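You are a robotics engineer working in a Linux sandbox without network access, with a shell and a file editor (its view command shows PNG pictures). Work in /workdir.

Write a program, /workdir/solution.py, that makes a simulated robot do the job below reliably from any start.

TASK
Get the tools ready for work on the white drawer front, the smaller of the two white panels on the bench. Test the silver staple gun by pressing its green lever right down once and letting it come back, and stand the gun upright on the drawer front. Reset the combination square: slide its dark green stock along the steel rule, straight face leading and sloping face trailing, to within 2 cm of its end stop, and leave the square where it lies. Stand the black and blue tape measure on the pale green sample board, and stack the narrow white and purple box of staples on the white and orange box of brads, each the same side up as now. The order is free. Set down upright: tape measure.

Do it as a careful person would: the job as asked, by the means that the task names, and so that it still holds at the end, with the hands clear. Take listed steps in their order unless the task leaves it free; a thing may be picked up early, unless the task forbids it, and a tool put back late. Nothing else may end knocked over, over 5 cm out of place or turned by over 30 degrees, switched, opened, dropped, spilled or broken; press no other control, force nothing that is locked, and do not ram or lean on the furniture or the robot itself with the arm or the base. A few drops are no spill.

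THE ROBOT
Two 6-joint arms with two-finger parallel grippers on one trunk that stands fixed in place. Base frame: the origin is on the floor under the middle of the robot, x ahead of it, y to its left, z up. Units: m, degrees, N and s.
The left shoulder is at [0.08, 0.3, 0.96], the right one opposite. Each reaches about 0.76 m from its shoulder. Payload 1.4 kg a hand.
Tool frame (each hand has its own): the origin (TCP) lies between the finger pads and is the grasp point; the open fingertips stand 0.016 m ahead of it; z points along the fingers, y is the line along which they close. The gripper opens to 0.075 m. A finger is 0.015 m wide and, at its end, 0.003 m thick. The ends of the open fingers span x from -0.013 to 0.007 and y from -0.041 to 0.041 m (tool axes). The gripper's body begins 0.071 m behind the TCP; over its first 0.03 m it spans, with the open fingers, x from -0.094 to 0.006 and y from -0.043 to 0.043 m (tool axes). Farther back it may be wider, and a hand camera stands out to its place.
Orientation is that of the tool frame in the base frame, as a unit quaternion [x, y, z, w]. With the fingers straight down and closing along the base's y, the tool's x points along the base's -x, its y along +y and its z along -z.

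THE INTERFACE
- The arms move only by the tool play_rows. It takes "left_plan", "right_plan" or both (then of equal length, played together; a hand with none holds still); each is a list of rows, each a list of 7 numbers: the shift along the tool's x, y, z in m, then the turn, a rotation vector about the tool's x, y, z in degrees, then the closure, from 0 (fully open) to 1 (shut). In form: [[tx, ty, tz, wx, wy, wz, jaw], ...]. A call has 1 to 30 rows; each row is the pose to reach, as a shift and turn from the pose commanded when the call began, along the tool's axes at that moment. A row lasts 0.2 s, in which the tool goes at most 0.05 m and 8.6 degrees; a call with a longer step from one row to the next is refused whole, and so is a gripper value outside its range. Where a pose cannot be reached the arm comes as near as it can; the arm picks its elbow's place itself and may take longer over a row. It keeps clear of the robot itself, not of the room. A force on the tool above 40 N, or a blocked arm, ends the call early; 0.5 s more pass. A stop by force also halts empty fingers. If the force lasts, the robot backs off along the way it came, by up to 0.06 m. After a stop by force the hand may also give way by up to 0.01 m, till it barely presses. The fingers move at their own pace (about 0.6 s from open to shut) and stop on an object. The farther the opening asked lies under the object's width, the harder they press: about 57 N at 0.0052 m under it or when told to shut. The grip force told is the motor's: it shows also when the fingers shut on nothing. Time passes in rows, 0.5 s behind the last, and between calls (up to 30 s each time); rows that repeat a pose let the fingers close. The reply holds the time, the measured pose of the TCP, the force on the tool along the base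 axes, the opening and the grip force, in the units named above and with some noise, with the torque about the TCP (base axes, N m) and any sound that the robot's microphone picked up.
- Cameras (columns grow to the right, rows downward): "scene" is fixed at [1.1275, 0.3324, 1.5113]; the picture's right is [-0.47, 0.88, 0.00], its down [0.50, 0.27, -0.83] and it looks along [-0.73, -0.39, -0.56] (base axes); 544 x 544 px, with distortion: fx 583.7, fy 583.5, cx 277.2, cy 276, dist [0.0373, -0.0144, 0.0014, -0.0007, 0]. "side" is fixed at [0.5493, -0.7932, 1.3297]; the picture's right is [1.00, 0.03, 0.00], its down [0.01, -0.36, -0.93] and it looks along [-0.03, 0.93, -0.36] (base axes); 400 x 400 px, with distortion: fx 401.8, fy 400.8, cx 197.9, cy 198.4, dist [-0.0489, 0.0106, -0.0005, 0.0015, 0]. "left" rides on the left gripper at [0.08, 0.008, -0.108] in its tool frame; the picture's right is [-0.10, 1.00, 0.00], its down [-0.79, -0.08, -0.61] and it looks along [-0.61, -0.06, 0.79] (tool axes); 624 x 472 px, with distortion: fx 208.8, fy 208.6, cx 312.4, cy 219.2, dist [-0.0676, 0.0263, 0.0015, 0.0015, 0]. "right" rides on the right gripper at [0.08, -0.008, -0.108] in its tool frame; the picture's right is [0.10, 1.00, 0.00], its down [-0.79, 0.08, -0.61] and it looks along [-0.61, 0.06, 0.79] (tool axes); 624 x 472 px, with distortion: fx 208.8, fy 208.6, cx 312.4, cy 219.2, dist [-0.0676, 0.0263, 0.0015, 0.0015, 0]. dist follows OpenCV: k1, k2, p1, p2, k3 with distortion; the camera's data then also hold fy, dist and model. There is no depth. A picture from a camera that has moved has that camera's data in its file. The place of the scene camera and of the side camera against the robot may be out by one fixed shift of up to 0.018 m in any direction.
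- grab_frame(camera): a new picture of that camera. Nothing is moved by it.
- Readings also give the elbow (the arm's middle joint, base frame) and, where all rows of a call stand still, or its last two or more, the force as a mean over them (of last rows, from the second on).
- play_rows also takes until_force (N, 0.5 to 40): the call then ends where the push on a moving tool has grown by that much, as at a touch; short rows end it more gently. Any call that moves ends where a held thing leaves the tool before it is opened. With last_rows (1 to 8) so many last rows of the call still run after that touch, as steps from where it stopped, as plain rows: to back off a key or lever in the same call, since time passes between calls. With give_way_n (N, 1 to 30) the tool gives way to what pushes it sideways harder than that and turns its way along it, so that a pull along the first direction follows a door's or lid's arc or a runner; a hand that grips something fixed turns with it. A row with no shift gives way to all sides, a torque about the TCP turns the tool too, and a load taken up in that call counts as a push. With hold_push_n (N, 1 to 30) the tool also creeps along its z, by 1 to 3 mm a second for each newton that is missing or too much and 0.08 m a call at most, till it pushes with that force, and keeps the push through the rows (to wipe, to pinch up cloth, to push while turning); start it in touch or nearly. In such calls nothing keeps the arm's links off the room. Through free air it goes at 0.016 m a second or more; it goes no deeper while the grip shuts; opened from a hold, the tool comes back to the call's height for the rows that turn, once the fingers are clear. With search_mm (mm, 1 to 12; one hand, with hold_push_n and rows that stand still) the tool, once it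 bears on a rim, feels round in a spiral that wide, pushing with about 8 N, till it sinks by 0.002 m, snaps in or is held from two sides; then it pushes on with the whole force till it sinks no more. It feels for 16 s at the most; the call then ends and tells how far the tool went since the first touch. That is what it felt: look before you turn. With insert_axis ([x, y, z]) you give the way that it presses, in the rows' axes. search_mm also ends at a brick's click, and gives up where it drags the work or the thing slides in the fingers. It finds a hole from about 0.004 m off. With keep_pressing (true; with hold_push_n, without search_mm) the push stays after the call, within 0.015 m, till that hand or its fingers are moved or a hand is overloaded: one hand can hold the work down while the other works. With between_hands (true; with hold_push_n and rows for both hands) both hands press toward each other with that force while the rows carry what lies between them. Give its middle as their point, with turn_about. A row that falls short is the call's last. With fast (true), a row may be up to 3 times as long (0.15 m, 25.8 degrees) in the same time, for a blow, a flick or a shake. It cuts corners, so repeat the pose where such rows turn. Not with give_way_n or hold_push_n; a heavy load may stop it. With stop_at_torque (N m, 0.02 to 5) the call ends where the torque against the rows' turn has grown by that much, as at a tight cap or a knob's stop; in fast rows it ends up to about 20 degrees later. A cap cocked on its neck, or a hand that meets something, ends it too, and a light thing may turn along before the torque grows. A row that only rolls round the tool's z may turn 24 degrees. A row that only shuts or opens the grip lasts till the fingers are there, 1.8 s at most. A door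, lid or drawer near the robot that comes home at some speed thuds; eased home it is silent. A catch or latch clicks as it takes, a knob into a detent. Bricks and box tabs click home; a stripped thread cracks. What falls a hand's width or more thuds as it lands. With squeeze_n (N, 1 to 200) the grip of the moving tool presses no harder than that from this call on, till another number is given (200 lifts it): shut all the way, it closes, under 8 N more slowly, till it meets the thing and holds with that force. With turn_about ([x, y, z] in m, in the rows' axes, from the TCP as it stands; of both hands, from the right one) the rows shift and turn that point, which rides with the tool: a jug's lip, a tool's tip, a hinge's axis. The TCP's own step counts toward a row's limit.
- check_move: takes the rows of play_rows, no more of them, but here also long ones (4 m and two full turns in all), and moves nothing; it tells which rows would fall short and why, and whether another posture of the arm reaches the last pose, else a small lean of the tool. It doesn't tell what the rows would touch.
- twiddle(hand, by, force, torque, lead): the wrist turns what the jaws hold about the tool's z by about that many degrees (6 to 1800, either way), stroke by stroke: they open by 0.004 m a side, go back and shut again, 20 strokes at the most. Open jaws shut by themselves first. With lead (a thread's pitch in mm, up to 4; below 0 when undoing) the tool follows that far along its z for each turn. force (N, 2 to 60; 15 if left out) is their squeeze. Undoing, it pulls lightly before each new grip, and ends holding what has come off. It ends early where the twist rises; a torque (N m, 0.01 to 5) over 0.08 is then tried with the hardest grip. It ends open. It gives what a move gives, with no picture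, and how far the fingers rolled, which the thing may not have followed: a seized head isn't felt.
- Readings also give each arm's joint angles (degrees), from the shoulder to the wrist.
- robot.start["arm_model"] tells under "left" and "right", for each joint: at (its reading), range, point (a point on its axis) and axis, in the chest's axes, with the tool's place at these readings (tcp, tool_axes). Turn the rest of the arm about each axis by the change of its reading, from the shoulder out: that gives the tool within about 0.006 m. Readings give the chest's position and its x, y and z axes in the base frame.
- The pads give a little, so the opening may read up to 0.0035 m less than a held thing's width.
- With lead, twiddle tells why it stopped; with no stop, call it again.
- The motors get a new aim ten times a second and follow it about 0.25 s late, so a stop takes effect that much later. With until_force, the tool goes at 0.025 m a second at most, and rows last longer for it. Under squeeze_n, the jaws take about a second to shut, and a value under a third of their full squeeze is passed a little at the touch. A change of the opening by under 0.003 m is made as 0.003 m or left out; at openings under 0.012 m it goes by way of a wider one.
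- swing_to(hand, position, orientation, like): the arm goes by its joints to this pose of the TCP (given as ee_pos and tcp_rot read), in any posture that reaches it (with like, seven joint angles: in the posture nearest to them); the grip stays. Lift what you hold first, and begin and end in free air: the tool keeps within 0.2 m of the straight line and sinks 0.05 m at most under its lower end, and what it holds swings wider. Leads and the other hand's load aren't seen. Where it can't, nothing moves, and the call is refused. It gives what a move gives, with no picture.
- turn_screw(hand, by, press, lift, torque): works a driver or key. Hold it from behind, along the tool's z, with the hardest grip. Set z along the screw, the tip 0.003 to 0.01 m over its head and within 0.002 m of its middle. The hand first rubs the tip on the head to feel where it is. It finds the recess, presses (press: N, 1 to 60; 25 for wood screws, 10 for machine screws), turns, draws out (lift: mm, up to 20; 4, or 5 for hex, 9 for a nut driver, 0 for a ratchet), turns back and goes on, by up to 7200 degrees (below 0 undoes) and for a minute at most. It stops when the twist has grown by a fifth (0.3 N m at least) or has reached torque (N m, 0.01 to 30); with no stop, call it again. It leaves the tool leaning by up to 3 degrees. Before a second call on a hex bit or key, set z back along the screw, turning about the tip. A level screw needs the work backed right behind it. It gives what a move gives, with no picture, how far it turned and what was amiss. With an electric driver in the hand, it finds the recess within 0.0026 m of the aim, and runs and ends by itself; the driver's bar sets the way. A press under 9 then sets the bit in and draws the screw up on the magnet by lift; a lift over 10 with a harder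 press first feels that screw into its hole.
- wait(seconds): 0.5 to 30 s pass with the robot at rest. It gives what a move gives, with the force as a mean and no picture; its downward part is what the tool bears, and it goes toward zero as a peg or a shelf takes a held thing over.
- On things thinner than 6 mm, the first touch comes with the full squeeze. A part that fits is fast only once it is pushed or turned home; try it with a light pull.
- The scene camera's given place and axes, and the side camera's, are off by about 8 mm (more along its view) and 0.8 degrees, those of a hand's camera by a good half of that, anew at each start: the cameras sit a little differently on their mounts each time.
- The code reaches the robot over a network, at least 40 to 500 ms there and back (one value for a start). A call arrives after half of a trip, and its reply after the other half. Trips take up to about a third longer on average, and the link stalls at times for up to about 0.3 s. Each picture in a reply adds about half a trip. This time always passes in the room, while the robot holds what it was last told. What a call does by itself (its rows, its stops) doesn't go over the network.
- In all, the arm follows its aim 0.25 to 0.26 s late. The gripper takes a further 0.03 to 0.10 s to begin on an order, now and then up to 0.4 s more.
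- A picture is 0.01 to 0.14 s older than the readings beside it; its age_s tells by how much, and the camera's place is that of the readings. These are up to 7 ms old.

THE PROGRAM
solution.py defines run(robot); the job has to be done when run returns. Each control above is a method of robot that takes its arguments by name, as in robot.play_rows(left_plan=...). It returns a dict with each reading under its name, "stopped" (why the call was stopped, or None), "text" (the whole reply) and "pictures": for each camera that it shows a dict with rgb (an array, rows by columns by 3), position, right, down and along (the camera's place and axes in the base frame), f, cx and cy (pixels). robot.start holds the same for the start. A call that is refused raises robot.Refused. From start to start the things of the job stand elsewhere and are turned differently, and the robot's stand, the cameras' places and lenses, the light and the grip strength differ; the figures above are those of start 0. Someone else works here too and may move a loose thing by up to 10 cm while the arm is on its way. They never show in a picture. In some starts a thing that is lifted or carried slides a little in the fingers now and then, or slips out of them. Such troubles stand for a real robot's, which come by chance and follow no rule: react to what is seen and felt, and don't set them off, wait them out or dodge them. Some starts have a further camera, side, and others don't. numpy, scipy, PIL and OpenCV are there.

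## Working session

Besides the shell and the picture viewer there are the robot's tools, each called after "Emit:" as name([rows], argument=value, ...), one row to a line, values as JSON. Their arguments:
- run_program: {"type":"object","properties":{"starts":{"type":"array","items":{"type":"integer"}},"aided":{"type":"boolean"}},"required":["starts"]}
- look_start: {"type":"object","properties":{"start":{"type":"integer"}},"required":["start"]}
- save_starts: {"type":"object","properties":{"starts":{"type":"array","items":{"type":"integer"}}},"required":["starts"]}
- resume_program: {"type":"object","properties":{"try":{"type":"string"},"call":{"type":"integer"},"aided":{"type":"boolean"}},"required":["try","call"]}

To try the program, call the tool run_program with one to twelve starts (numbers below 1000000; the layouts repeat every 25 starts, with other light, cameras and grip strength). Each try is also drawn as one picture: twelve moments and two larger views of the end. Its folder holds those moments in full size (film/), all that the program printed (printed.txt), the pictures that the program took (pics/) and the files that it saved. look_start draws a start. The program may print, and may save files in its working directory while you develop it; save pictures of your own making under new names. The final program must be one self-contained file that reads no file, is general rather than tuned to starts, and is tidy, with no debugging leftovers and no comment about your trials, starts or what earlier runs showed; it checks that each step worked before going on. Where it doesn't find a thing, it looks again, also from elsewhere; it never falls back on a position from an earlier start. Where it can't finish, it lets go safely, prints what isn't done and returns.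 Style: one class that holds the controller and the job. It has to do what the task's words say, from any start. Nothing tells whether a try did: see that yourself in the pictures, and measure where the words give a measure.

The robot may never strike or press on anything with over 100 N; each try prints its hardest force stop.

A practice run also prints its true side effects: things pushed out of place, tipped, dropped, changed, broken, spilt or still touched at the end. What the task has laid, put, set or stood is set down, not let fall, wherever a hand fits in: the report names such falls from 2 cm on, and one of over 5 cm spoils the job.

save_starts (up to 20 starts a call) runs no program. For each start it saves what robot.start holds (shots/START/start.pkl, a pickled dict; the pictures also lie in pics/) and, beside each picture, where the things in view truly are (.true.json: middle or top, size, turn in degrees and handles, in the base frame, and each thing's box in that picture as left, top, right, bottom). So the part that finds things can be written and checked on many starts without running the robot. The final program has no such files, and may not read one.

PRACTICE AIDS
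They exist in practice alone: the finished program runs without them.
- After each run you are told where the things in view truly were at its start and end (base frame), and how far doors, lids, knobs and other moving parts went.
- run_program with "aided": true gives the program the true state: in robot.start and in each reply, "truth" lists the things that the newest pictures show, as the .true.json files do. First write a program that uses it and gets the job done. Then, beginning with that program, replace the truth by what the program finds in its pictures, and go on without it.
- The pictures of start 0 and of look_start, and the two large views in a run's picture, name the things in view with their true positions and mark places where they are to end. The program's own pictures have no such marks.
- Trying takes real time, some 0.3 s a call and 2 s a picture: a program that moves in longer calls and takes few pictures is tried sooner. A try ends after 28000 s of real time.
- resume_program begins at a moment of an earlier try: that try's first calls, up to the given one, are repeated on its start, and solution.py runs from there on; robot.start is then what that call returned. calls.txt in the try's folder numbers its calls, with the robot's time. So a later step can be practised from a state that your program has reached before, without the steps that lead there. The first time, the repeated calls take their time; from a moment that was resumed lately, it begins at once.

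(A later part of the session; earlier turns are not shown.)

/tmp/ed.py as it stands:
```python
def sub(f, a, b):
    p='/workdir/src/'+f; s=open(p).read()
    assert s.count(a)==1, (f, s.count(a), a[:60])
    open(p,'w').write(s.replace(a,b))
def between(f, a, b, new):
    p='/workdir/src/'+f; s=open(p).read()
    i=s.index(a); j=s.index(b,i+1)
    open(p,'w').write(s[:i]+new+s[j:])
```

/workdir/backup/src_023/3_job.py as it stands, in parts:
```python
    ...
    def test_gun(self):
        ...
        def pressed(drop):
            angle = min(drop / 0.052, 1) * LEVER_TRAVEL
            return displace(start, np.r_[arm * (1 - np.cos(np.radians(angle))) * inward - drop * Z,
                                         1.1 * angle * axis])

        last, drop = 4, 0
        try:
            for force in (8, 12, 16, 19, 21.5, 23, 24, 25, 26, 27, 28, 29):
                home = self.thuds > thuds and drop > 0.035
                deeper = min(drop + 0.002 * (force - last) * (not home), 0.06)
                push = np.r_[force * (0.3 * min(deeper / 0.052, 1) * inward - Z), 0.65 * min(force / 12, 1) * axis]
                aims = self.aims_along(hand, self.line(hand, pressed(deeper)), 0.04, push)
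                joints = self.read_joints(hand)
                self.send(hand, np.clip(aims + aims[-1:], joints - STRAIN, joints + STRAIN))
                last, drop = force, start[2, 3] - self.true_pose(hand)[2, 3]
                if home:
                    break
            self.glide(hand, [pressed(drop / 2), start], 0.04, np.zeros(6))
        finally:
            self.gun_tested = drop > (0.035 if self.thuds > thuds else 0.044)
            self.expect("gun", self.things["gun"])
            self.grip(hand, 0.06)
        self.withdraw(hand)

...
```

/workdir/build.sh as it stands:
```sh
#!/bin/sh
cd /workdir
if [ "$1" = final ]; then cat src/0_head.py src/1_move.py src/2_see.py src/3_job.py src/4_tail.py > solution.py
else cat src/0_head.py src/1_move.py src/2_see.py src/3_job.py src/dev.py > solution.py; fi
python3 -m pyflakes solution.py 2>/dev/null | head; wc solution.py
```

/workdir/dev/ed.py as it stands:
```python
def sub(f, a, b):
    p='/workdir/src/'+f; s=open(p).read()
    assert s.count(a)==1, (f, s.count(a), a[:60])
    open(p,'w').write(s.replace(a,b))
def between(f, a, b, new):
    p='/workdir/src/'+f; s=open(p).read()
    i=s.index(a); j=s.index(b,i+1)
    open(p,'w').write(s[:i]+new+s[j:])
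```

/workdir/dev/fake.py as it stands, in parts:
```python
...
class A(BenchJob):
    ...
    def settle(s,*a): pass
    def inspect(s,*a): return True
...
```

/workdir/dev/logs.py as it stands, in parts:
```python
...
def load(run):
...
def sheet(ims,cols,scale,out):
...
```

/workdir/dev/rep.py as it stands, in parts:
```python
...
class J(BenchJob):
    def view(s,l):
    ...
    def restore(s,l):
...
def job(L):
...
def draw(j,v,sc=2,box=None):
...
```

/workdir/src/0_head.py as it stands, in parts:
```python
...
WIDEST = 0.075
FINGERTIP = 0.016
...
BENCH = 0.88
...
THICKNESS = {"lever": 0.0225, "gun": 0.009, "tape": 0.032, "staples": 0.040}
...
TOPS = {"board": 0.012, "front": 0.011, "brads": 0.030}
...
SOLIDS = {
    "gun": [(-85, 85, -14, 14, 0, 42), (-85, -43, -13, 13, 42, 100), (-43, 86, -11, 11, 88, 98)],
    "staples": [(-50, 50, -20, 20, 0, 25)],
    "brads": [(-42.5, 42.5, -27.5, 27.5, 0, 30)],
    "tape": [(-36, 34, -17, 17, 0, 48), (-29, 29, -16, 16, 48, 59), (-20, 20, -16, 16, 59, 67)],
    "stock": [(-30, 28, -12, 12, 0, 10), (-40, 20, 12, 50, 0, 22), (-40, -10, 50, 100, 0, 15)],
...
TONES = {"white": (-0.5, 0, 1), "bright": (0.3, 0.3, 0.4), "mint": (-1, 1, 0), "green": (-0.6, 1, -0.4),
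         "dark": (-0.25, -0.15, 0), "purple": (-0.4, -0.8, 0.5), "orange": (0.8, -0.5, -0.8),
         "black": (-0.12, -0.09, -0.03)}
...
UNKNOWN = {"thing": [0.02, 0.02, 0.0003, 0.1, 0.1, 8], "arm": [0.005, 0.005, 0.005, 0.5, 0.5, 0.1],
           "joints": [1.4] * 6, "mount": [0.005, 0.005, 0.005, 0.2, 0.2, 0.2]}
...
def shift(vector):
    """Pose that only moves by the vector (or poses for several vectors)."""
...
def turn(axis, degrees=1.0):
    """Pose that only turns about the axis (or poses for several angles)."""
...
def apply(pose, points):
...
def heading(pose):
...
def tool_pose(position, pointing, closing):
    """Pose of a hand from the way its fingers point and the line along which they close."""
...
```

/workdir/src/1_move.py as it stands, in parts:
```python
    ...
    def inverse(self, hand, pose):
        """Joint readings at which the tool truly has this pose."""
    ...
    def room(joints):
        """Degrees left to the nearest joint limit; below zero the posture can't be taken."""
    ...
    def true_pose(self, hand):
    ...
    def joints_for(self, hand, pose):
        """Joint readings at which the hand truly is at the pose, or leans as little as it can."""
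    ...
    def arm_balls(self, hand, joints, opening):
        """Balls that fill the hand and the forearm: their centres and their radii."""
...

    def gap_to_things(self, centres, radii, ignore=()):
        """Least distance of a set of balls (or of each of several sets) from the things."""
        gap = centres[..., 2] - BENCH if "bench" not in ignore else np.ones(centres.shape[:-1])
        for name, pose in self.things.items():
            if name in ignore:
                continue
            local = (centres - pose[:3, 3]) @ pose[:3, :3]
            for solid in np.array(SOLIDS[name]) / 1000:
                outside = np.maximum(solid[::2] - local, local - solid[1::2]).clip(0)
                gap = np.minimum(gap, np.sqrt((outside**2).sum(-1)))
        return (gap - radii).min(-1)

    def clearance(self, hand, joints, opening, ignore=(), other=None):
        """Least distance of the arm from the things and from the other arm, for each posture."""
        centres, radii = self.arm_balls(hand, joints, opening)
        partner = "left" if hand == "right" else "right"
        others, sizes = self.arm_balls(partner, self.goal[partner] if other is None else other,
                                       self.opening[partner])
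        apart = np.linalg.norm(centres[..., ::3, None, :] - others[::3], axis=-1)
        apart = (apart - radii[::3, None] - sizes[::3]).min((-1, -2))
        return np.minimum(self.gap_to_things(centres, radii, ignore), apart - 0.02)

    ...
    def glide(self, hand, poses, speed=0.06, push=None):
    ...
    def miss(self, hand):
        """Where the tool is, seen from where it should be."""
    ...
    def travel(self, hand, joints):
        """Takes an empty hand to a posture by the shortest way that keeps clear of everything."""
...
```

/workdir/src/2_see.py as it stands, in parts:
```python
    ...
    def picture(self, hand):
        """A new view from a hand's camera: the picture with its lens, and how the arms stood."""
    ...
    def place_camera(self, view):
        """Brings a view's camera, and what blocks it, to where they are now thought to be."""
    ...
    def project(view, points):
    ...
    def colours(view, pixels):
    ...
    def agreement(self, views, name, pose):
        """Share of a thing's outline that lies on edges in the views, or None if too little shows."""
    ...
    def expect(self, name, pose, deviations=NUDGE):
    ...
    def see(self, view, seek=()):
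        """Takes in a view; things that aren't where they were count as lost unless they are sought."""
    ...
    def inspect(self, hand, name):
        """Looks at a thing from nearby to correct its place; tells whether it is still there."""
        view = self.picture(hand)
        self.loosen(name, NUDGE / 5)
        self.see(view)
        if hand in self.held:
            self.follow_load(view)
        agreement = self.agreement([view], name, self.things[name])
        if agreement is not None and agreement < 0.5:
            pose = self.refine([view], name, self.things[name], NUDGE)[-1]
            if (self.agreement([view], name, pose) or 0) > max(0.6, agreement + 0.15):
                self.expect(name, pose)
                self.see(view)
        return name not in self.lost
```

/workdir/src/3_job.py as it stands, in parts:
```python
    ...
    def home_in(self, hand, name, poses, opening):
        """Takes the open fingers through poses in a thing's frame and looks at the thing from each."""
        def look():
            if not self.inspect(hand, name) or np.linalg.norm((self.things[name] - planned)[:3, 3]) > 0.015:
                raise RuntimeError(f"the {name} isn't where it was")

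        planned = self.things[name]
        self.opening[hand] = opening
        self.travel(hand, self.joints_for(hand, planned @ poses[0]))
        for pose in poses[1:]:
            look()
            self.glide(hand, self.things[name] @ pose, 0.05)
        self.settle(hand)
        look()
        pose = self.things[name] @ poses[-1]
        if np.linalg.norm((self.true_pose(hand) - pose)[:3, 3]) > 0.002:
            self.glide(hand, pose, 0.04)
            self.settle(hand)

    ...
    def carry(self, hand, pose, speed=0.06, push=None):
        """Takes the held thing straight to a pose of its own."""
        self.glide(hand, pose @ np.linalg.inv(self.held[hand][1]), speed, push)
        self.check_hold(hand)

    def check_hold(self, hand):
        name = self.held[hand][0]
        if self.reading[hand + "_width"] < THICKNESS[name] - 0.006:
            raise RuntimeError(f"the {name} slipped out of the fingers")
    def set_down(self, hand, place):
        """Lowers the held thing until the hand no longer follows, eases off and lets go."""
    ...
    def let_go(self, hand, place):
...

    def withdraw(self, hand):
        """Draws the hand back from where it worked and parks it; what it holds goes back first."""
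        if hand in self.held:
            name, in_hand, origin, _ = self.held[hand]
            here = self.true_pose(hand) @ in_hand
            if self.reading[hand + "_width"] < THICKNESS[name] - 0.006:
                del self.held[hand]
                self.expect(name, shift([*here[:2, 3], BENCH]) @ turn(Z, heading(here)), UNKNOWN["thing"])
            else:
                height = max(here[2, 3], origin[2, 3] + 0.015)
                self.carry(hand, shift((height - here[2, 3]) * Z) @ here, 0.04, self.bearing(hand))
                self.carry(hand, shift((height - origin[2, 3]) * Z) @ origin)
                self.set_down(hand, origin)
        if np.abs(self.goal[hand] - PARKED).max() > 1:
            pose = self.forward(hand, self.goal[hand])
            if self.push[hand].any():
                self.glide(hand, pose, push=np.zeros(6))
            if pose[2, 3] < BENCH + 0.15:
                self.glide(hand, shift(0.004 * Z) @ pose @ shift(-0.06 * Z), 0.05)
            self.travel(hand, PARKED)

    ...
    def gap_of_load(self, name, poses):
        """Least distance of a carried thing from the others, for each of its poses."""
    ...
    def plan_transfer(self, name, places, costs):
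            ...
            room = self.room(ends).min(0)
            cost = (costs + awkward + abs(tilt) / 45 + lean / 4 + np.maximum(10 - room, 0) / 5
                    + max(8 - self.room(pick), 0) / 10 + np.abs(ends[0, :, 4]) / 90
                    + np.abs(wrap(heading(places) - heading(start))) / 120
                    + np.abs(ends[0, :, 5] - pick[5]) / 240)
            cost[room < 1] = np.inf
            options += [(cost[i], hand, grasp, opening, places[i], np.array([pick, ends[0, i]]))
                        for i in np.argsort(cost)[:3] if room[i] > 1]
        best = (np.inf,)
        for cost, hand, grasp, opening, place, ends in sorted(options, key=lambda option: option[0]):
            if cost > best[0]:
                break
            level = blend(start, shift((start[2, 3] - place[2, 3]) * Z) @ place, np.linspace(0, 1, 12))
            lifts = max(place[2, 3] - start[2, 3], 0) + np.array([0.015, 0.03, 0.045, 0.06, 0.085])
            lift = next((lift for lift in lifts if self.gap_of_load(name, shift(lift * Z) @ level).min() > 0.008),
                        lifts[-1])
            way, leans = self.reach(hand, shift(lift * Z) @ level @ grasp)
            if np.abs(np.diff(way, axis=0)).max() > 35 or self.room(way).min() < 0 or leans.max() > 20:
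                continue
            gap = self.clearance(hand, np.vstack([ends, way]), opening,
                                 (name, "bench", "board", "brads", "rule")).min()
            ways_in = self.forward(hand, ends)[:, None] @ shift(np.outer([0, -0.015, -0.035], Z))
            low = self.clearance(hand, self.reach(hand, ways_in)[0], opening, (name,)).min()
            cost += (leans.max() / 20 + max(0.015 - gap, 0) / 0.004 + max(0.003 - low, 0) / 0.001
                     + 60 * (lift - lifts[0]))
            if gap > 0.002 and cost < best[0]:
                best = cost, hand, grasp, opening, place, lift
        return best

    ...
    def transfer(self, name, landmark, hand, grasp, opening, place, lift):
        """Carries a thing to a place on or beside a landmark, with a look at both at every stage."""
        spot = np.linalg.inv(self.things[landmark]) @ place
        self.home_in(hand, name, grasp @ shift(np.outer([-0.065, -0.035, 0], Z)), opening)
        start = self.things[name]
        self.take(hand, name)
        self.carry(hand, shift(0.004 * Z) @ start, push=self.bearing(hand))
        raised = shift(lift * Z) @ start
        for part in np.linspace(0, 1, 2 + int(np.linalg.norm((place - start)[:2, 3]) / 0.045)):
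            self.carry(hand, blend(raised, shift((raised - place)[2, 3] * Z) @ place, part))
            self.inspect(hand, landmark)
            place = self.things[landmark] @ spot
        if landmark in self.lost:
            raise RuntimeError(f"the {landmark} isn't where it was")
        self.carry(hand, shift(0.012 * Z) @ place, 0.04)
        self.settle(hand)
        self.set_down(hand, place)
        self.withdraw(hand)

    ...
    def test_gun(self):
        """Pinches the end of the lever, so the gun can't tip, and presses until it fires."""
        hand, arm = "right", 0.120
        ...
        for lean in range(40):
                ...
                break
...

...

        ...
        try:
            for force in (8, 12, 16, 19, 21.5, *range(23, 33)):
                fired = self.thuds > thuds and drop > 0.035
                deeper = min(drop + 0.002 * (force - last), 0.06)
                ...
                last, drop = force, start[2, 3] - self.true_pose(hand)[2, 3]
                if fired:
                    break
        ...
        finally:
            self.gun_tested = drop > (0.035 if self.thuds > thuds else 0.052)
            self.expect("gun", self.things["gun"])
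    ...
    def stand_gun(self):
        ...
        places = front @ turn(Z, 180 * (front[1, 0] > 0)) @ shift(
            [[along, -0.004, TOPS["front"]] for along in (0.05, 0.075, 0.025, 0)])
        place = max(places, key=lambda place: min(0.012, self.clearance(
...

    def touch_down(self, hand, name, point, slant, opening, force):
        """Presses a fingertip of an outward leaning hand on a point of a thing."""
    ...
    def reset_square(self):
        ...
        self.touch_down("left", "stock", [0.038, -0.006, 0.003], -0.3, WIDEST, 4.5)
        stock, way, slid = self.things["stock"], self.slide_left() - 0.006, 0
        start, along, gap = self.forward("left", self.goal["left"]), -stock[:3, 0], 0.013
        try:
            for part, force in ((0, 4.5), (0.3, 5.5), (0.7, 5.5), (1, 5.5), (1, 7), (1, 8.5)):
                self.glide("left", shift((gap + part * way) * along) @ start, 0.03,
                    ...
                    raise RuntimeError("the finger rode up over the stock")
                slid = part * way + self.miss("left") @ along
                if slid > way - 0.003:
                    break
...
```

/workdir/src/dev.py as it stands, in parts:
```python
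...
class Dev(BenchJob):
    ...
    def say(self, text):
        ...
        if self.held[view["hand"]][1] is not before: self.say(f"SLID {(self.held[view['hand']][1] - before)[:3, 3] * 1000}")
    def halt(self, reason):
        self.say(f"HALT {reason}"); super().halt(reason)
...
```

View /workdir/view/a.png

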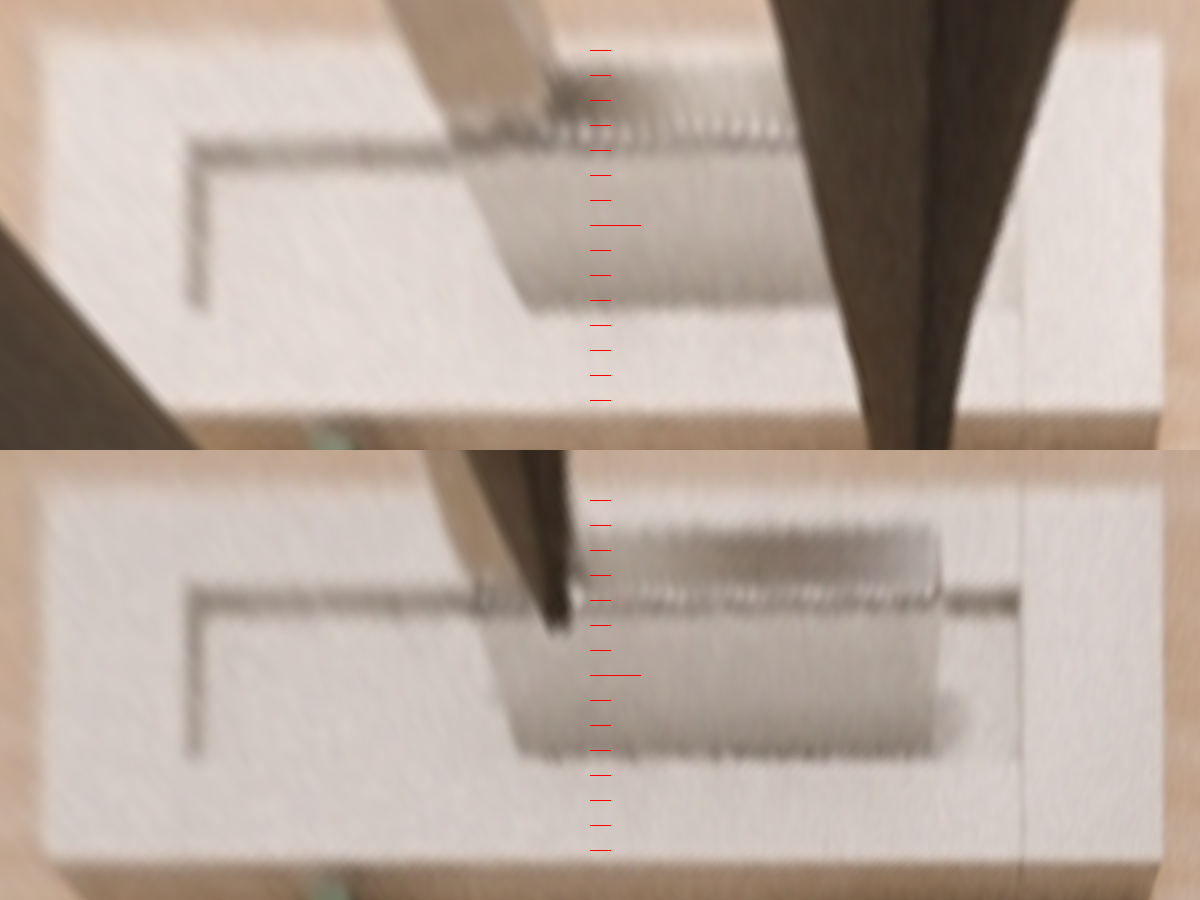

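```bash
cd /workdir/dev; cat > t_pin.py <<'E'
from rep import *
import glob
L=load('025_start102');j=job(L);j.restore(L[26])
for o in (.07,.06,.047,.04,.032):
    print(o,{n:round(1000*j.clearance('right',j.goal['right'],o,set(SOLIDS)-{n}|{'bench'}),1) for n in('brads','staples','board')})
def pose_for(j,hand,name,point,slant,opening):
    for lean in range(10, 60):
        pose = (tool_pose(point, [slant, np.tan(np.radians(lean)), -1], -X) @ shift([-0.005, opening / 2, -FINGERTIP]))
        if j.room(j.inverse(hand, shift(0.02 * Z) @ j.things[name] @ pose)) > 5: break
    return j.inverse(hand,j.things[name]@pose),lean
for d in sorted(glob.glob('/workdir/runs/02[35]_start*')):
    L=load(d.split('/')[-1]); j=job(L)
    l=next(l for l in L if l['tag']=='reset_square:rule'); j.restore(l)
    ql,ll=pose_for(j,'left','stock',[0.038,-0.006,0.003],-0.3,WIDEST)
    out=[]
    for x,s in ((.13,-.45),(.13,-.3),(.13,-.15),(.13,0),(.14,-.15),(.115,-.3),(.1,-.45)):
        q,lean=pose_for(j,'right','rule',[x,0,.003],s,0)
        j.opening['left']=WIDEST
        a=j.gap_to_things(*j.arm_balls('right',q,0),('bench','rule'))
        c,r=j.arm_balls('right',q,0);c2,r2=j.arm_balls('left',ql,WIDEST)
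        b=(np.linalg.norm(c[:,None]-c2,axis=-1)-r[:,None]-r2).min()
        out.append(f"{1000*a:3.0f}/{1000*b:3.0f}")
    print(d[-3:],lean,ll,' '.join(out),'left',round(1000*j.gap_to_things(*j.arm_balls('left',ql,WIDEST),('bench','rule','stock'))))
E
python3 t_pin.py
```

```text
0.07 {'brads': np.float64(9.1), 'staples': np.float64(37.6), 'board': np.float64(13.1)}
0.06 {'brads': np.float64(5.8), 'staples': np.float64(36.4), 'board': np.float64(13.7)}
0.047 {'brads': np.float64(3.2), 'staples': np.float64(35.7), 'board': np.float64(16.5)}
0.04 {'brads': np.float64(3.2), 'staples': np.float64(35.8), 'board': np.float64(18.7)}
0.032 {'brads': np.float64(3.2), 'staples': np.float64(36.4), 'board': np.float64(21.1)}
t41 16 24   9/ 33  13/ 20  15/  8  17/ -6   6/ 18  24/  7  31/  4 left 86
t53 20 38  10/ 39  13/ 25  15/ 12  17/ -4   6/ 22  25/ 11  31/ 10 left 85
t54 22 42   2/ 40  13/ 28  15/ 14  17/ -2   6/ 24  24/ 13  23/ 12 left 84
t57 25 34  10/ 33  13/ 21  15/ 10  17/ -4   6/ 18  25/  6  32/  4 left 85
t59 21 19  10/ 33  13/ 18  15/  5  17/ -3   6/ 15  25/  3  32/  1 left 87
t61 11 34  10/ 39  13/ 26  15/ 12  17/ -3   6/ 21  25/ 12  31/ 11 left 85
t67 11 24   9/ 34  13/ 20  15/  7  17/ -3   6/ 17  24/  5  31/  4 left 86
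t68 12 25  10/ 35  13/ 21  16/  7  18/ -4   7/ 17  25/  6  32/  5 left 87
100 19 20  -4/ 34   6/ 19  15/  5  17/ -5   6/ 15  16/  3  17/  2 left 87
101 12 24   9/ 33  12/ 20  13/  7  16/ -5   4/ 16  23/  5  30/  3 left 84
102 14 26  -3/ 34   8/ 20  15/  8  17/ -4   6/ 17  20/  6  20/  4 left 86
106 13 26  -4/ 35   7/ 21  13/  8  15/ -2   4/ 17  17/  6  17/  5 left 84
108 17 24  -2/ 33   9/ 20  15/  7  17/ -7   6/ 17  22/  7  19/  4 left 86
110 11 23   9/ 33  13/ 20  15/  7  17/ -5   6/ 16  24/  5  31/  4 left 86
112 20 20   9/ 33  12/ 19  15/  5  17/ -3   5/ 15  24/  3  31/  2 left 87
113 10 32   9/ 38  12/ 26  15/ 12  17/ -4   5/ 21  24/ 12  31/ 11 left 85
114 13 25  -3/ 35   8/ 21  14/  9  16/ -4   5/ 18  18/  7  18/  5 left 86
115 10 31  -3/ 38   9/ 26  15/ 11  17/ -4   6/ 21  20/ 12  20/ 11 left 85
119 19 40  10/ 40  13/ 28  15/ 14  17/ -2   6/ 24  24/ 14  31/ 13 left 85
120 24 34  10/ 35  13/ 22  15/ 10  17/ -2   6/ 19  24/  7  31/  5 left 85
```

```bash
cd /workdir/dev; python3 - <<'E'
from rep import *
ims=[]
for r in ('025_start100','025_start119'):
    L=load(r);j=job(L)
    idx=[i for i,l in enumerate(L) if l['tag'].startswith('reset_square')][:4]
    for i in (idx[1],idx[3]):
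        j.restore(L[i]);v=j.view(L[i]);j.see(v);ims.append(draw(j,v,1))
sheet(ims,2,1.1,'/workdir/view/a.png')
E
```

```text
(no output)
```

View /workdir/view/a.png

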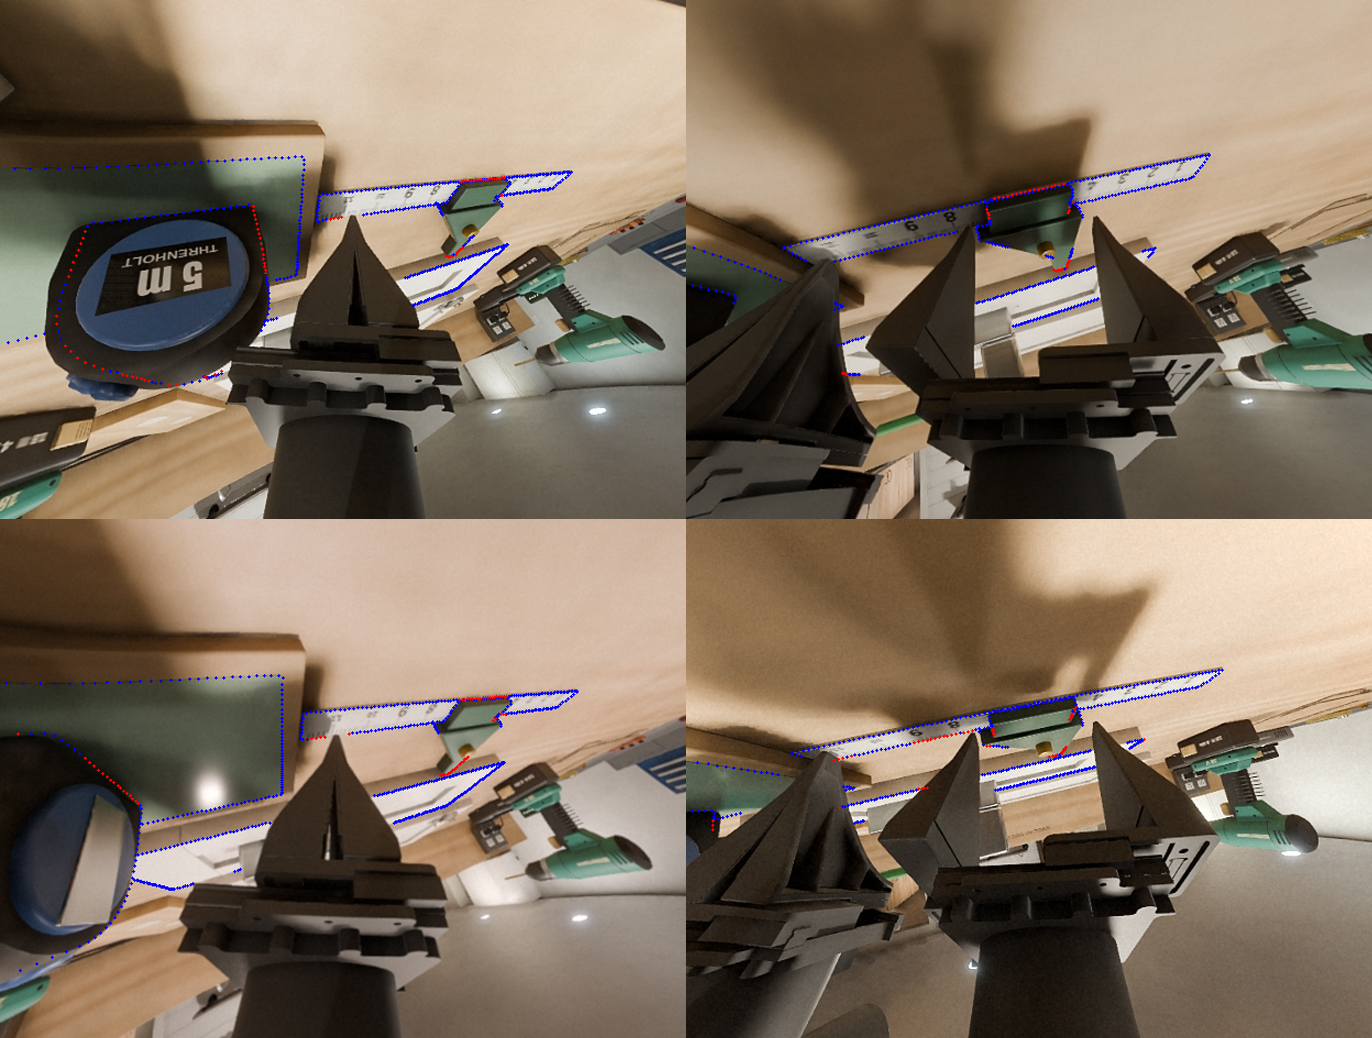

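```bash
cd /workdir/dev; python3 - <<'E'
from ed import *
# lever
sub('3_job.py','*range(23, 33))','*range(23, 31))')
sub('3_job.py','drop > (0.035 if self.thuds > thuds else 0.052)','drop > (0.035 if self.thuds > thuds else 0.041)')
sub('3_job.py','''                fired = self.thuds > thuds and drop > 0.035''','''                home = self.thuds > thuds and drop > 0.035''')
sub('3_job.py','''                if fired:''','''                if home:''')
sub('3_job.py','and presses until it fires."""','and presses it to its stop."""')
# inspect
between('2_see.py','''        agreement = self.agreement([view], name, self.things[name])
        if agreement is not None and agreement < 0.5:''','        return name not in self.lost','')
sub('3_job.py','''        def look():
            if not self.inspect(hand, name) or np.linalg.norm((self.things[name] - planned)[:3, 3]) > 0.015:
                raise RuntimeError(f"the {name} isn't where it was")

        planned = self.things[name]
        self.opening[hand] = opening
        self.travel(hand, self.joints_for(hand, planned @ poses[0]))
        for pose in poses[1:]:
            look()
            self.glide(hand, self.things[name] @ pose, 0.05)
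        self.settle(hand)
        look()
''','''        planned = self.things[name]
        self.opening[hand] = opening
        self.travel(hand, self.joints_for(hand, planned @ poses[0]))
        for pose in poses[1:]:
            if not self.inspect(hand, name) or np.linalg.norm((self.things[name] - planned)[:3, 3]) > 0.015:
                raise RuntimeError(f"the {name} isn't where it was")
            self.glide(hand, self.things[name] @ pose, 0.05)
        self.settle(hand)
        self.inspect(hand, name)
''')
# gun place
sub('3_job.py','[[along, -0.004, TOPS["front"]] for along in (0.05, 0.075, 0.025, 0)])','[[along, 0.004, TOPS["front"]] for along in (0.05, 0.07, 0.025, 0)])')
sub('3_job.py','''        self.check_hold(hand)
        self.let_go(hand, place)
''','''        self.check_hold(hand)
        if self.miss(hand)[2] > 0.0075:
            raise RuntimeError("the gun came down on the frame of the drawer front")
        self.let_go(hand, place)
''')
# closed fingers in the plan
sub('3_job.py','''            gap = self.clearance(hand, np.vstack([ends, way]), opening,
                                 (name, "bench", "board", "brads", "rule")).min()
''','''            gap = min(self.clearance(hand, np.vstack([ends, way]), width, beneath).min()
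                      for width in (opening, THICKNESS[name]))
''')
sub('3_job.py','''        best = (np.inf,)
        for cost, hand''','''        best, beneath = (np.inf,), (name, "bench", "board", "rule", "brads" if name == "staples" else None)
        for cost, hand''')
# slides
sub('3_job.py','''    def withdraw(self, hand):
        """Draws the hand back from where it worked and parks it; what it holds goes back first."""
        if hand in self.held:
            name, in_hand, origin, _ = self.held[hand]
            here = self.true_pose(hand) @ in_hand
            if self.reading[hand + "_width"] < THICKNESS[name] - 0.006:
                del self.held[hand]
                self.expect(name, shift([*here[:2, 3], BENCH]) @ turn(Z, heading(here)), UNKNOWN["thing"])
            else:
''','''    def spot_below(self, hand):
        """The place on the bench right under the held thing, and whether it can be set down there."""
        name, in_hand, _, opening = self.held[hand]
        here = self.true_pose(hand) @ in_hand
        spot = shift([*here[:2, 3], BENCH]) @ turn(Z, heading(here))
        joints = self.inverse(hand, spot @ np.linalg.inv(in_hand))
        return spot, min(self.gap_of_load(name, spot), self.clearance(hand, joints, opening)) > 0.003

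    def withdraw(self, hand):
        """Draws the hand back from where it worked and parks it; what it holds is set down first."""
        if hand in self.held:
            name, in_hand, origin, _ = self.held[hand]
            here = self.true_pose(hand) @ in_hand
            spot, free = self.spot_below(hand)
            if self.reading[hand + "_width"] < THICKNESS[name] - 0.006:
                del self.held[hand]
                self.expect(name, spot, UNKNOWN["thing"])
            elif free:
                self.set_down(hand, spot)
            else:
''')
sub('3_job.py','''            self.inspect(hand, landmark)
            place = self.things[landmark] @ spot
''','''            self.inspect(hand, landmark)
            place = self.things[landmark] @ spot
            fingertips = apply(np.linalg.inv(self.held[hand][1]), FINGERTIP * Z)
            if 1000 * fingertips[2] > 0.6 * SOLIDS[name][-1][-1] and self.spot_below(hand)[1]:
                raise RuntimeError(f"the {name} slid down in the fingers")
''')
# square
between('3_job.py','    def touch_down(','        stock, way, slid =','''    def fingertip_on(self, hand, name, point, slant, opening):
        """Pose of an outward leaning hand, in a thing's frame, that has a fingertip on a point."""
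        for lean in range(10, 60):
            pose = (tool_pose(point, [slant, np.tan(np.radians(lean)), -1], -X)
                    @ shift([-0.005, opening / 2, -FINGERTIP]))
            if self.room(self.inverse(hand, shift(0.02 * Z) @ self.things[name] @ pose)) > 5:
                break
        return pose

    def touch_down(self, hand, name, pose, opening, force):
        self.home_in(hand, name, shift(np.outer([0.045, 0.012], Z)) @ pose, opening)
        self.glide(hand, self.things[name] @ pose, 0.03, np.r_[-force * Z, 0, 0, 0])

    def rule_shows(self):
        """How much whiter than the bench beside it the right camera sees the rule's pinned end."""
        view = self.picture("right")
        self.place_camera(view)
        points = np.array([[(x, y + side, 0.003) for x, y in product((0.138, 0.141, 0.144), (-0.006, -0.002))]
                           for side in (0, -0.02)])
        on, beside = self.colours(view, self.project(view, apply(self.things["rule"], points))).mean(1)
        return (on - beside) @ TONES["white"]

    def reset_square(self):
        """Pins the rule with the right hand and draws the stock along with a finger of the left."""
        hook = self.fingertip_on("left", "stock", [0.038, -0.006, 0.003], -0.3, WIDEST)
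        pins = [self.fingertip_on("right", "rule", [x, 0, 0.003], slant, 0)
                for x, slant in ((0.12, -0.4), (0.11, -0.45), (0.12, -0.3), (0.13, -0.25), (0.125, -0.5))]
        gaps = self.clearance("right", self.inverse("right", self.things["rule"] @ pins), 0, ("bench", "rule"),
                              self.inverse("left", self.things["stock"] @ hook))
        self.touch_down("right", "rule", pins[gaps.argmax()], 0, 11)
        self.touch_down("left", "stock", hook, WIDEST, 4.5)
        shown = self.rule_shows()
''')
sub('3_job.py','((0, 4.5), (0.3, 5.5), (0.7, 5.5), (1, 5.5), (1, 7), (1, 8.5))','((0, 4.5), (0.15, 5.5), (0.4, 5.5), (0.7, 5.5), (1, 6), (1, 7), (1, 8.5))')
sub('3_job.py','''                slid = part * way + self.miss("left") @ along
''','''                if self.rule_shows() < shown / 3:
                    raise RuntimeError("the rule slid along with the stock")
                slid = part * way + self.miss("left") @ along
''')
sub('dev.py','''    def halt(self, reason):''','''    def rule_shows(self):
        v = super().rule_shows(); self.say(f"  shows {v:.3f}"); return v
    def halt(self, reason):''')
E
cat > t_pin.py <<'E'
from rep import *
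import glob
for d in sorted(glob.glob('/workdir/runs/02[35]_start*')):
    L=load(d.split('/')[-1]); j=job(L)
    l=next(l for l in L if l['tag']=='reset_square:rule'); j.restore(l)
    ql=j.inverse('left',j.things['stock']@j.fingertip_on('left','stock',[0.038,-0.006,0.003],-0.3,WIDEST))
    out=[]
    for x,s in ((0.12, -0.4), (0.11, -0.45), (0.12, -0.3), (0.13, -0.25), (0.125, -0.5)):
        q=j.inverse('right',j.things['rule']@j.fingertip_on('right','rule',[x,0,.003],s,0))
        j.opening['left']=WIDEST
        a=j.gap_to_things(*j.arm_balls('right',q,0),('bench','rule'))
        c,r=j.arm_balls('right',q,0);c2,r2=j.arm_balls('left',ql,WIDEST)
        b=(np.linalg.norm(c[:,None]-c2,axis=-1)-r[:,None]-r2).min()
        out.append(f"{1000*a:3.0f}/{1000*b:3.0f}/{1000*j.clearance('right',q,0,('bench','rule'),ql):3.0f} ")
    print(d[-3:],' '.join(out))
E
python3 t_pin.py | sed -n '1,2p;5p;9,12p;18,19p'; cat fake.py | head -60
```

```text
t41  18/ 19/  6   24/ 13/  1   20/ 11/ -3   14/ 16/  2   12/ 32/ 12 
t53  18/ 25/  7   24/ 19/  2   20/ 16/  0   14/ 21/  5   12/ 38/ 12 
t59  18/ 17/  3   25/ 11/ -3   20/  8/ -6   14/ 14/ -0   12/ 32/ 12 
100   4/ 19/  3    8/ 14/ -2   12/  9/ -5    9/ 14/ -1   -6/ 33/ -6 
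101  16/ 19/  8   23/ 13/  3   19/ 10/ -1   12/ 15/  4   10/ 33/ 10 
102   7/ 19/  7   12/ 14/  3   16/ 10/ -1   13/ 16/  4   -5/ 33/ -5 
106   4/ 21/  4    9/ 15/  2   13/ 11/ -1   11/ 17/  4   -6/ 35/ -6 
115   7/ 25/  5   12/ 20/ -0   16/ 17/ -3   13/ 21/  2   -5/ 37/ -5 
119  18/ 27/  7   24/ 22/  2   20/ 19/ -0   14/ 24/  5   12/ 40/ 12 
"""kinematic stand-in robot for dry runs"""
import os
os.environ['OMP_NUM_THREADS']=os.environ['OPENBLAS_NUM_THREADS']='1'
import sys,pickle,numpy as np,time
sys.path.insert(0,'/workdir/dev')
from summ import truth
from scipy.spatial.transform import Rotation as Ro
ns={};exec(compile(''.join(open(f'/workdir/src/{f}.py').read() for f in('0_head','1_move','2_see','3_job')),'/workdir/solution.py','exec'),ns)
globals().update({k:v for k,v in ns.items() if not k.startswith('__')})
np.set_printoptions(precision=3,suppress=True,linewidth=220)
NAMES={"staple gun":"gun","painted sample board":"board","drawer front":"front","combination square":"rule","tape measure":"tape","staple box":"staples","brad box":"brads"}
def things_of(T):
    th={n:shift([*T[k]['centre'][:2],T[k]['foot_top_z'][0]])@turn(Z,T[k]['yaw']) for k,n in NAMES.items()}
    th['stock']=th['rule'].copy();return th
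class Fake:
    class Refused(Exception):pass
    def __init__(s,n):
        s.start=pickle.load(open(f'/workdir/shots/{n}/start.pkl','rb'));s.s=dict(s.start);s.rows=0;s.w=0
    def play_rows(s,**k):
        for h in('left','right'):
            if h+'_plan' in k:
                r=k[h+'_plan'][-1];R=Ro.from_quat(s.s[h+'_tcp_rot']);s.rows+=len(k[h+'_plan'])
                s.s[h+'_ee_pos']=list(s.s[h+'_ee_pos']+R.apply(r[:3]));s.s[h+'_tcp_rot']=(R*Ro.from_rotvec(r[3:6],degrees=True)).as_quat()
                s.s[h+'_width']=0.075*(1-r[6]) if r[6]<1 else s.w
        s.s.update(stopped=None,text='',truth=None);return dict(s.s)
class A(BenchJob):
    quiet=False
    def give(s,*a): return np.zeros(6)
    def settle(s,*a): pass
    def inspect(s,*a): return True
    def set_down(s,h,p): s.carry(h,p);s.let_go(h,p)
    def survey(s,swing=0):
        for hand in("right","left"):
            s.opening[hand]=WIDEST
            for l in LOOKOUTS: s.travel(hand,np.r_[-SIDE[hand]*(l[0]+swing),l[1:]])
            s.travel(hand,PARKED)
        if not s.things: s.things=s.tr;s.lost=set()
    def shut_on(s,h,n): s.robot.w=THICKNESS[n];BenchJob.shut_on(s,h,n)
    def let_go(s,h,p):
        if s.held[h][0]=='gun': print('   gun at',(np.linalg.inv(s.things['front'])@p)[:2,3],round(float(s.clearance(h,s.goal[h],.036,('gun','front'))),3))
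        BenchJob.let_go(s,h,p)
    def test_gun(s): BenchJob.test_gun(s);s.gun_tested=True
    def plan_transfer(s,*a):
        p=BenchJob.plan_transfer(s,*a);s.cost=getattr(s,'cost',[])+[round(float(p[0]),1)];return p
    def transfer(s,name,support,hand,grasp,opening,place,lift):
        print(f"   {name} {support} {hand} cost {s.cost} tilt {np.degrees(np.arcsin(grasp[0,2])):.0f} open {opening} h {grasp[2,3]:.3f} turn {wrap(heading(place)-heading(s.things[name])):.0f} lift {lift:.3f}");s.cost=[]
        BenchJob.transfer(s,name,support,hand,grasp,opening,place,lift)
def job(n):
    j=A(Fake(n));j.tr=things_of(truth(n));return j
if __name__=='__main__':
  for n in map(int,sys.argv[1:]):
    j=job(n);t=time.time();print('== start',n);j.run();print('   rows',j.robot.rows,'cpu',round(time.time()-t,1))
```

```bash
cd /workdir/dev; python3 - <<'E'
from ed import *
between('3_job.py','        pins = [self.fingertip_on(','        self.touch_down("left"','''        pins = [self.fingertip_on("right", "rule", [x, 0, 0.003], slant, 0)
                for x, slant in ((0.12, -0.4), (0.11, -0.45), (0.12, -0.3))]
        gaps = self.clearance("right", self.inverse("right", self.things["rule"] @ pins), 0, ("bench", "rule"))
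        self.touch_down("right", "rule", pins[gaps.clip(max=0.014).argmax()], 0, 11)
''')
sub('1_move.py','ignore=(), other=None):','ignore=()):')
sub('1_move.py','''self.arm_balls(partner, self.goal[partner] if other is None else other,
                                       self.opening[partner])''','''self.arm_balls(partner, self.goal[partner], self.opening[partner])''')
E
sed -i 's/    def inspect(s,\*a): return True/    def inspect(s,*a): return True\n    def rule_shows(s): return 1/' fake.py
sed -i "s/round(float(s.clearance(h,s.goal\[h\],.036,('gun','front'))),3))/round(float(s.clearance(h,s.goal[h],.036,('gun','front'))),3),'room',s.room(s.goal[h]).round(1),'tilt',(s.forward(h,s.goal[h])@s.held[h][1])[:2,2])/" fake.py
python3 fake.py $(seq 0 24) 2>&1 | grep -v "rows\|ready" | tr -d '\n' | sed 's/== /\n/g; s/   / | /g' | cut -c1-250
```

```text
start 0 | gun at [0.05  0.004] 0.019 room 18.9 tilt [-0. -0.] | tape board right cost [1.8] tilt -22 open 0.07 h 0.035 turn -15 lift 0.042 | staples brads right cost [1.6] tilt -30 open 0.07 h 0.018 turn 8 lift 0.045
start 1 | gun at [-0.05  -0.004] 0.031 room 26.2 tilt [-0. -0.] | tape board right cost [1.3] tilt -22 open 0.07 h 0.037 turn 0 lift 0.027 | staples brads right cost [1.1] tilt -8 open 0.07 h 0.021 turn -19 lift 0.045
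start 2 | gun at [0.07  0.004] 0.017 room 26.2 tilt [-0. -0.] | tape board right cost [1.3] tilt -22 open 0.07 h 0.037 turn 0 lift 0.027 | staples brads right cost [2.0] tilt 0 open 0.07 h 0.025 turn -29 lift 0.045
start 3 | gun at [0.05  0.004] 0.03 room 26.2 tilt [ 0. -0.] | tape board right cost [1.2] tilt 30 open 0.07 h 0.037 turn -17 lift 0.027 | staples brads right cost [2.0] tilt 22 open 0.07 h 0.019 turn 61 lift 0.045
start 4 | gun at [0.07  0.004] 0.012 room 26.2 tilt [-0. -0.] | tape board right cost [1.6] tilt -30 open 0.07 h 0.037 turn -15 lift 0.027 | staples board left cost [inf, 6.0] tilt 22 open 0.07 h 0.019 turn -8 lift 0.015 | staples brads right cost [1
start 5 | gun at [-0.05  -0.004] 0.033 room 21.0 tilt [-0. -0.] | tape board right cost [1.7] tilt 22 open 0.07 h 0.035 turn -7 lift 0.042 | staples brads left cost [2.6] tilt -38 open 0.07 h 0.020 turn -52 lift 0.045
start 6 | gun at [0.07  0.004] 0.026 room 26.2 tilt [-0.  0.] | tape board right cost [1.3] tilt -22 open 0.07 h 0.037 turn -6 lift 0.027 | staples brads right cost [1.4] tilt 22 open 0.07 h 0.019 turn -20 lift 0.045
start 7 | gun at [-0.05  -0.004] 0.033 room 22.2 tilt [-0. -0.] | tape board right cost [2.2] tilt 30 open 0.07 h 0.035 turn -40 lift 0.042 | staples brads right cost [4.4] tilt 15 open 0.07 h 0.021 turn -15 lift 0.045
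start 8 | gun at [0.05  0.004] 0.046 room 26.2 tilt [-0. -0.] | tape board left cost [1.7] tilt -53 open 0.07 h 0.034 turn 8 lift 0.027 | staples brads right cost [2.1] tilt -30 open 0.07 h 0.018 turn 40 lift 0.045
start 9 | gun at [-0.05  -0.004] 0.046 room 26.2 tilt [-0. -0.] | tape board right cost [1.8] tilt 22 open 0.07 h 0.035 turn -14 lift 0.042 | staples board left cost [inf, 12.3] tilt 15 open 0.07 h 0.025 turn -56 lift 0.030 | staples brads right cost
start 10 | gun at [0.05  0.004] 0.022 room 26.2 tilt [-0.  0.] | tape board right cost [1.6] tilt 15 open 0.07 h 0.035 turn -26 lift 0.042 | staples brads right cost [1.1] tilt 22 open 0.07 h 0.019 turn 4 lift 0.045
start 11 | gun at [0.07  0.004] 0.013 room 26.2 tilt [-0. -0.] | tape board right cost [1.5] tilt -15 open 0.07 h 0.037 turn -15 lift 0.042 | staples brads right cost [0.6] tilt 8 open 0.07 h 0.021 turn -23 lift 0.045
start 12 | gun at [0.07  0.004] 0.021 room 26.2 tilt [-0. -0.] | tape board right cost [1.8] tilt -22 open 0.07 h 0.035 turn -15 lift 0.042 | staples brads right cost [2.2] tilt -38 open 0.07 h 0.020 turn 21 lift 0.045
start 13 | gun at [-0.05  -0.004] 0.026 room 26.2 tilt [-0. -0.] | tape board right cost [1.5] tilt -15 open 0.07 h 0.037 turn -15 lift 0.042 | staples brads right cost [1.6] tilt -15 open 0.07 h 0.020 turn -96 lift 0.045
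start 14 | gun at [0.05  0.004] 0.038 room 26.2 tilt [-0. -0.] | tape board right cost [1.7] tilt 22 open 0.07 h 0.035 turn -10 lift 0.042 | staples brads right cost [1.7] tilt -30 open 0.07 h 0.020 turn -37 lift 0.045
start 15 | gun at [-0.05  -0.004] 0.031 room 26.2 tilt [0. 0.] | tape board right cost [1.5] tilt -15 open 0.07 h 0.037 turn -15 lift 0.042 | staples brads right cost [2.2] tilt -22 open 0.07 h 0.019 turn -64 lift 0.045
start 16 | gun at [0.07  0.004] 0.017 room 26.2 tilt [-0.  0.] | tape board right cost [1.3] tilt -22 open 0.07 h 0.037 turn 0 lift 0.027 | staples brads right cost [6.5, 11.7] tilt 15 open 0.07 h 0.025 turn -11 lift 0.045
start 17 | gun at [0.05  0.004] 0.043 room 26.2 tilt [-0. -0.] | tape board right cost [0.9] tilt -22 open 0.07 h 0.035 turn -14 lift 0.027 | staples brads right cost [3.3] tilt -45 open 0.057 h 0.019 turn 4 lift 0.045
start 18 | gun at [0.05  0.004] 0.046 room 26.2 tilt [-0. -0.] | tape board right cost [4.9, 9.0] tilt 22 open 0.07 h 0.045 turn -21 lift 0.042 | staples board left cost [inf, 11.1] tilt 38 open 0.057 h 0.023 turn -29 lift 0.015 | staples brads right
start 19 | gun at [0.05  0.004] 0.046 room 25.8 tilt [ 0. -0.] | tape board right cost [0.7] tilt 22 open 0.07 h 0.035 turn 9 lift 0.027 | staples brads right cost [2.2] tilt 30 open 0.07 h 0.022 turn -4 lift 0.045
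start 20 | gun at [0.05  0.004] 0.042 room 17.8 tilt [-0.  0.] | tape board right cost [1.7] tilt -30 open 0.07 h 0.045 turn 3 lift 0.027 | staples brads right cost [2.4] tilt 30 open 0.07 h 0.018 turn 68 lift 0.045
start 21 | gun at [0.05  0.004] 0.04 room 26.2 tilt [-0.  0.] | tape board right cost [1.3] tilt 30 open 0.07 h 0.037 turn -7 lift 0.027 | staples brads left cost [2.4] tilt 38 open 0.07 h 0.020 turn -36 lift 0.045
start 22 | gun at [0.05  0.004] 0.046 room 26.2 tilt [0. 0.] | tape board right cost [1.8] tilt -22 open 0.07 h 0.035 turn -15 lift 0.042 | staples brads right cost [2.3] tilt 38 open 0.07 h 0.020 turn 30 lift 0.045
start 23 | gun at [-0.07  -0.004] 0.018 room 26.2 tilt [-0. -0.] | tape board right cost [1.3] tilt -22 open 0.07 h 0.037 turn 0 lift 0.027 | staples brads right cost [2.9] tilt -22 open 0.057 h 0.023 turn 3 lift 0.045
start 24 | gun at [0.05  0.004] 0.021 room 26.2 tilt [0. 0.] | tape board right cost [1.7] tilt -15 open 0.07 h 0.035 turn -34 lift 0.042 | staples brads right cost [1.2] tilt -15 open 0.07 h 0.020 turn 43 lift 0.045
```

```bash
cd /workdir; sh build.sh; c(){ t=$(grep -m1 " $2\$" runs/$1/notes.txt | awk '{print $1}'); echo $1 $2 $t $(grep " $t s" runs/$1/calls.txt | tail -1); }; c 025_start100 reset_square; c 025_start113 stand_tape; c 025_start106 stand_gun; c 025_start102 stand_tape; sed -n 1,3p runs/025_start113/calls.txt >/dev/null; awk '$2>148 && $2<163' runs/025_start113/calls.txt | tr '\n' ';'
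```

```text
 1409  9142 78044 solution.py
025_start100 reset_square 274.5 166 274.5 s play_rows
025_start113 stand_tape 140.0 78 140.0 s play_rows
025_start106 stand_gun 155.4 96 155.4 s play_rows
025_start102 stand_tape 169.3 85 169.3 s play_rows
81 148.7 s play_rows;82 148.8 s grab_frame;83 150.8 s play_rows;84 150.9 s grab_frame;85 152.9 s play_rows;86 154.3 s play_rows;87 156.2 s play_rows;88 156.3 s grab_frame;89 158.9 s play_rows;90 159.1 s grab_frame;91 160.9 s play_rows;92 161.8 s swing_to;93 162.6 s swing_to;
```

Emit:
resume_program(try="025_start100", call=166, aided=true)

```text
start 100: the program ran to its end; ended at 478 s after 124 calls; force stops 0; side effects: none; picture: runs/026_start100/film.png
truly, at the start (base frame, m): staple gun lever middle [0.53, -0.125, 0.985], turned to -0.0 degrees (shut 0.0, open 18.0); staple gun middle [0.53, -0.1, 0.942], turned -90.0 degrees; drawer front middle [0.719, 0.062, 0.889], turned -86.0 degrees; tape measure middle [0.43, -0.04, 0.913], turned -90.0 degrees; painted sample board middle [0.53, -0.135, 0.886], turned -90.0 degrees; square stock middle [0.559, 0.141, 0.888], slid to 0.08 (shut 0.0, open 0.18); staple box middle [0.458, 0.066, 0.892], turned -98.0 degrees; brad box middle [0.43, -0.16, 0.895], turned -90.0 degrees; combination square middle [0.52, 0.13, 0.881], turned -90.0 degrees; lamp lead connector middle [0.675, -0.295, 0.884], turned -90.0 degrees; lamp lead middle [0.68, -0.355, 0.883]; lamp lead splice middle [0.68, -0.43, 0.883], turned -90.0 degrees; cross-head screwdriver middle [0.52, -0.695, 0.895], turned -90.0 degrees; lamp lead middle [0.68, -0.505, 0.883]
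truly, at the end (base frame, m): staple gun lever middle [0.714, -0.012, 0.984], turned to -0.0 degrees (shut 0.0, open 18.0); staple gun middle [0.712, 0.013, 0.941], turned -85.0 degrees; drawer front middle [0.719, 0.062, 0.889], turned -86.0 degrees; tape measure middle [0.515, -0.093, 0.925], turned -90.0 degrees; painted sample board middle [0.53, -0.134, 0.886], turned -90.0 degrees; square stock middle [0.56, 0.221, 0.888], slid to 0.0 (shut 0.0, open 0.18); staple box middle [0.43, -0.16, 0.922], turned -105.0 degrees; brad box middle [0.43, -0.16, 0.895], turned -90.0 degrees; combination square middle [0.52, 0.13, 0.881], turned -90.0 degrees; lamp lead connector middle [0.675, -0.295, 0.884], turned -90.0 degrees; impact driver direction switch middle [0.744, -0.336, 1.122], turned to -24.0 degrees (shut -24.0, open 24.0); lamp lead middle [0.68, -0.355, 0.883]; lamp lead splice middle [0.68, -0.43, 0.883], turned -90.0 degrees
truly, parts that move: staple gun lever turns from 0 (shut) to 18 (open) degrees: -0 at the start, -0 to 18 on the way, -0 at the end; square stock slides from 0 (shut) to 180 (open) mm: 80 at the start, -0 to 80 on the way, 0 at the end; impact driver direction switch turns from -24 (shut) to 24 (open) degrees: -24 at the start, -24 to -24 on the way, -24 at the end; impact driver trigger slides from 0 (shut) to 8 (open) mm: -0 at the start, -0 to -0 on the way, -0 at the end; impact driver battery left release key turns from 0 (shut) to 8 (open) degrees: -0 at the start, -0 to -0 on the way, -0 at the end; cordless drill trigger slides from 0 (shut) to 8 (open) mm: -0 at the start, -0 to -0 on the way, -0 at the end; cordless drill battery right release key turns from 0 (shut) to 8 (open) degrees: -0 at the start, -0 to -0 on the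 way, -0 at the end
Not done: stack the staples on the brads.
```

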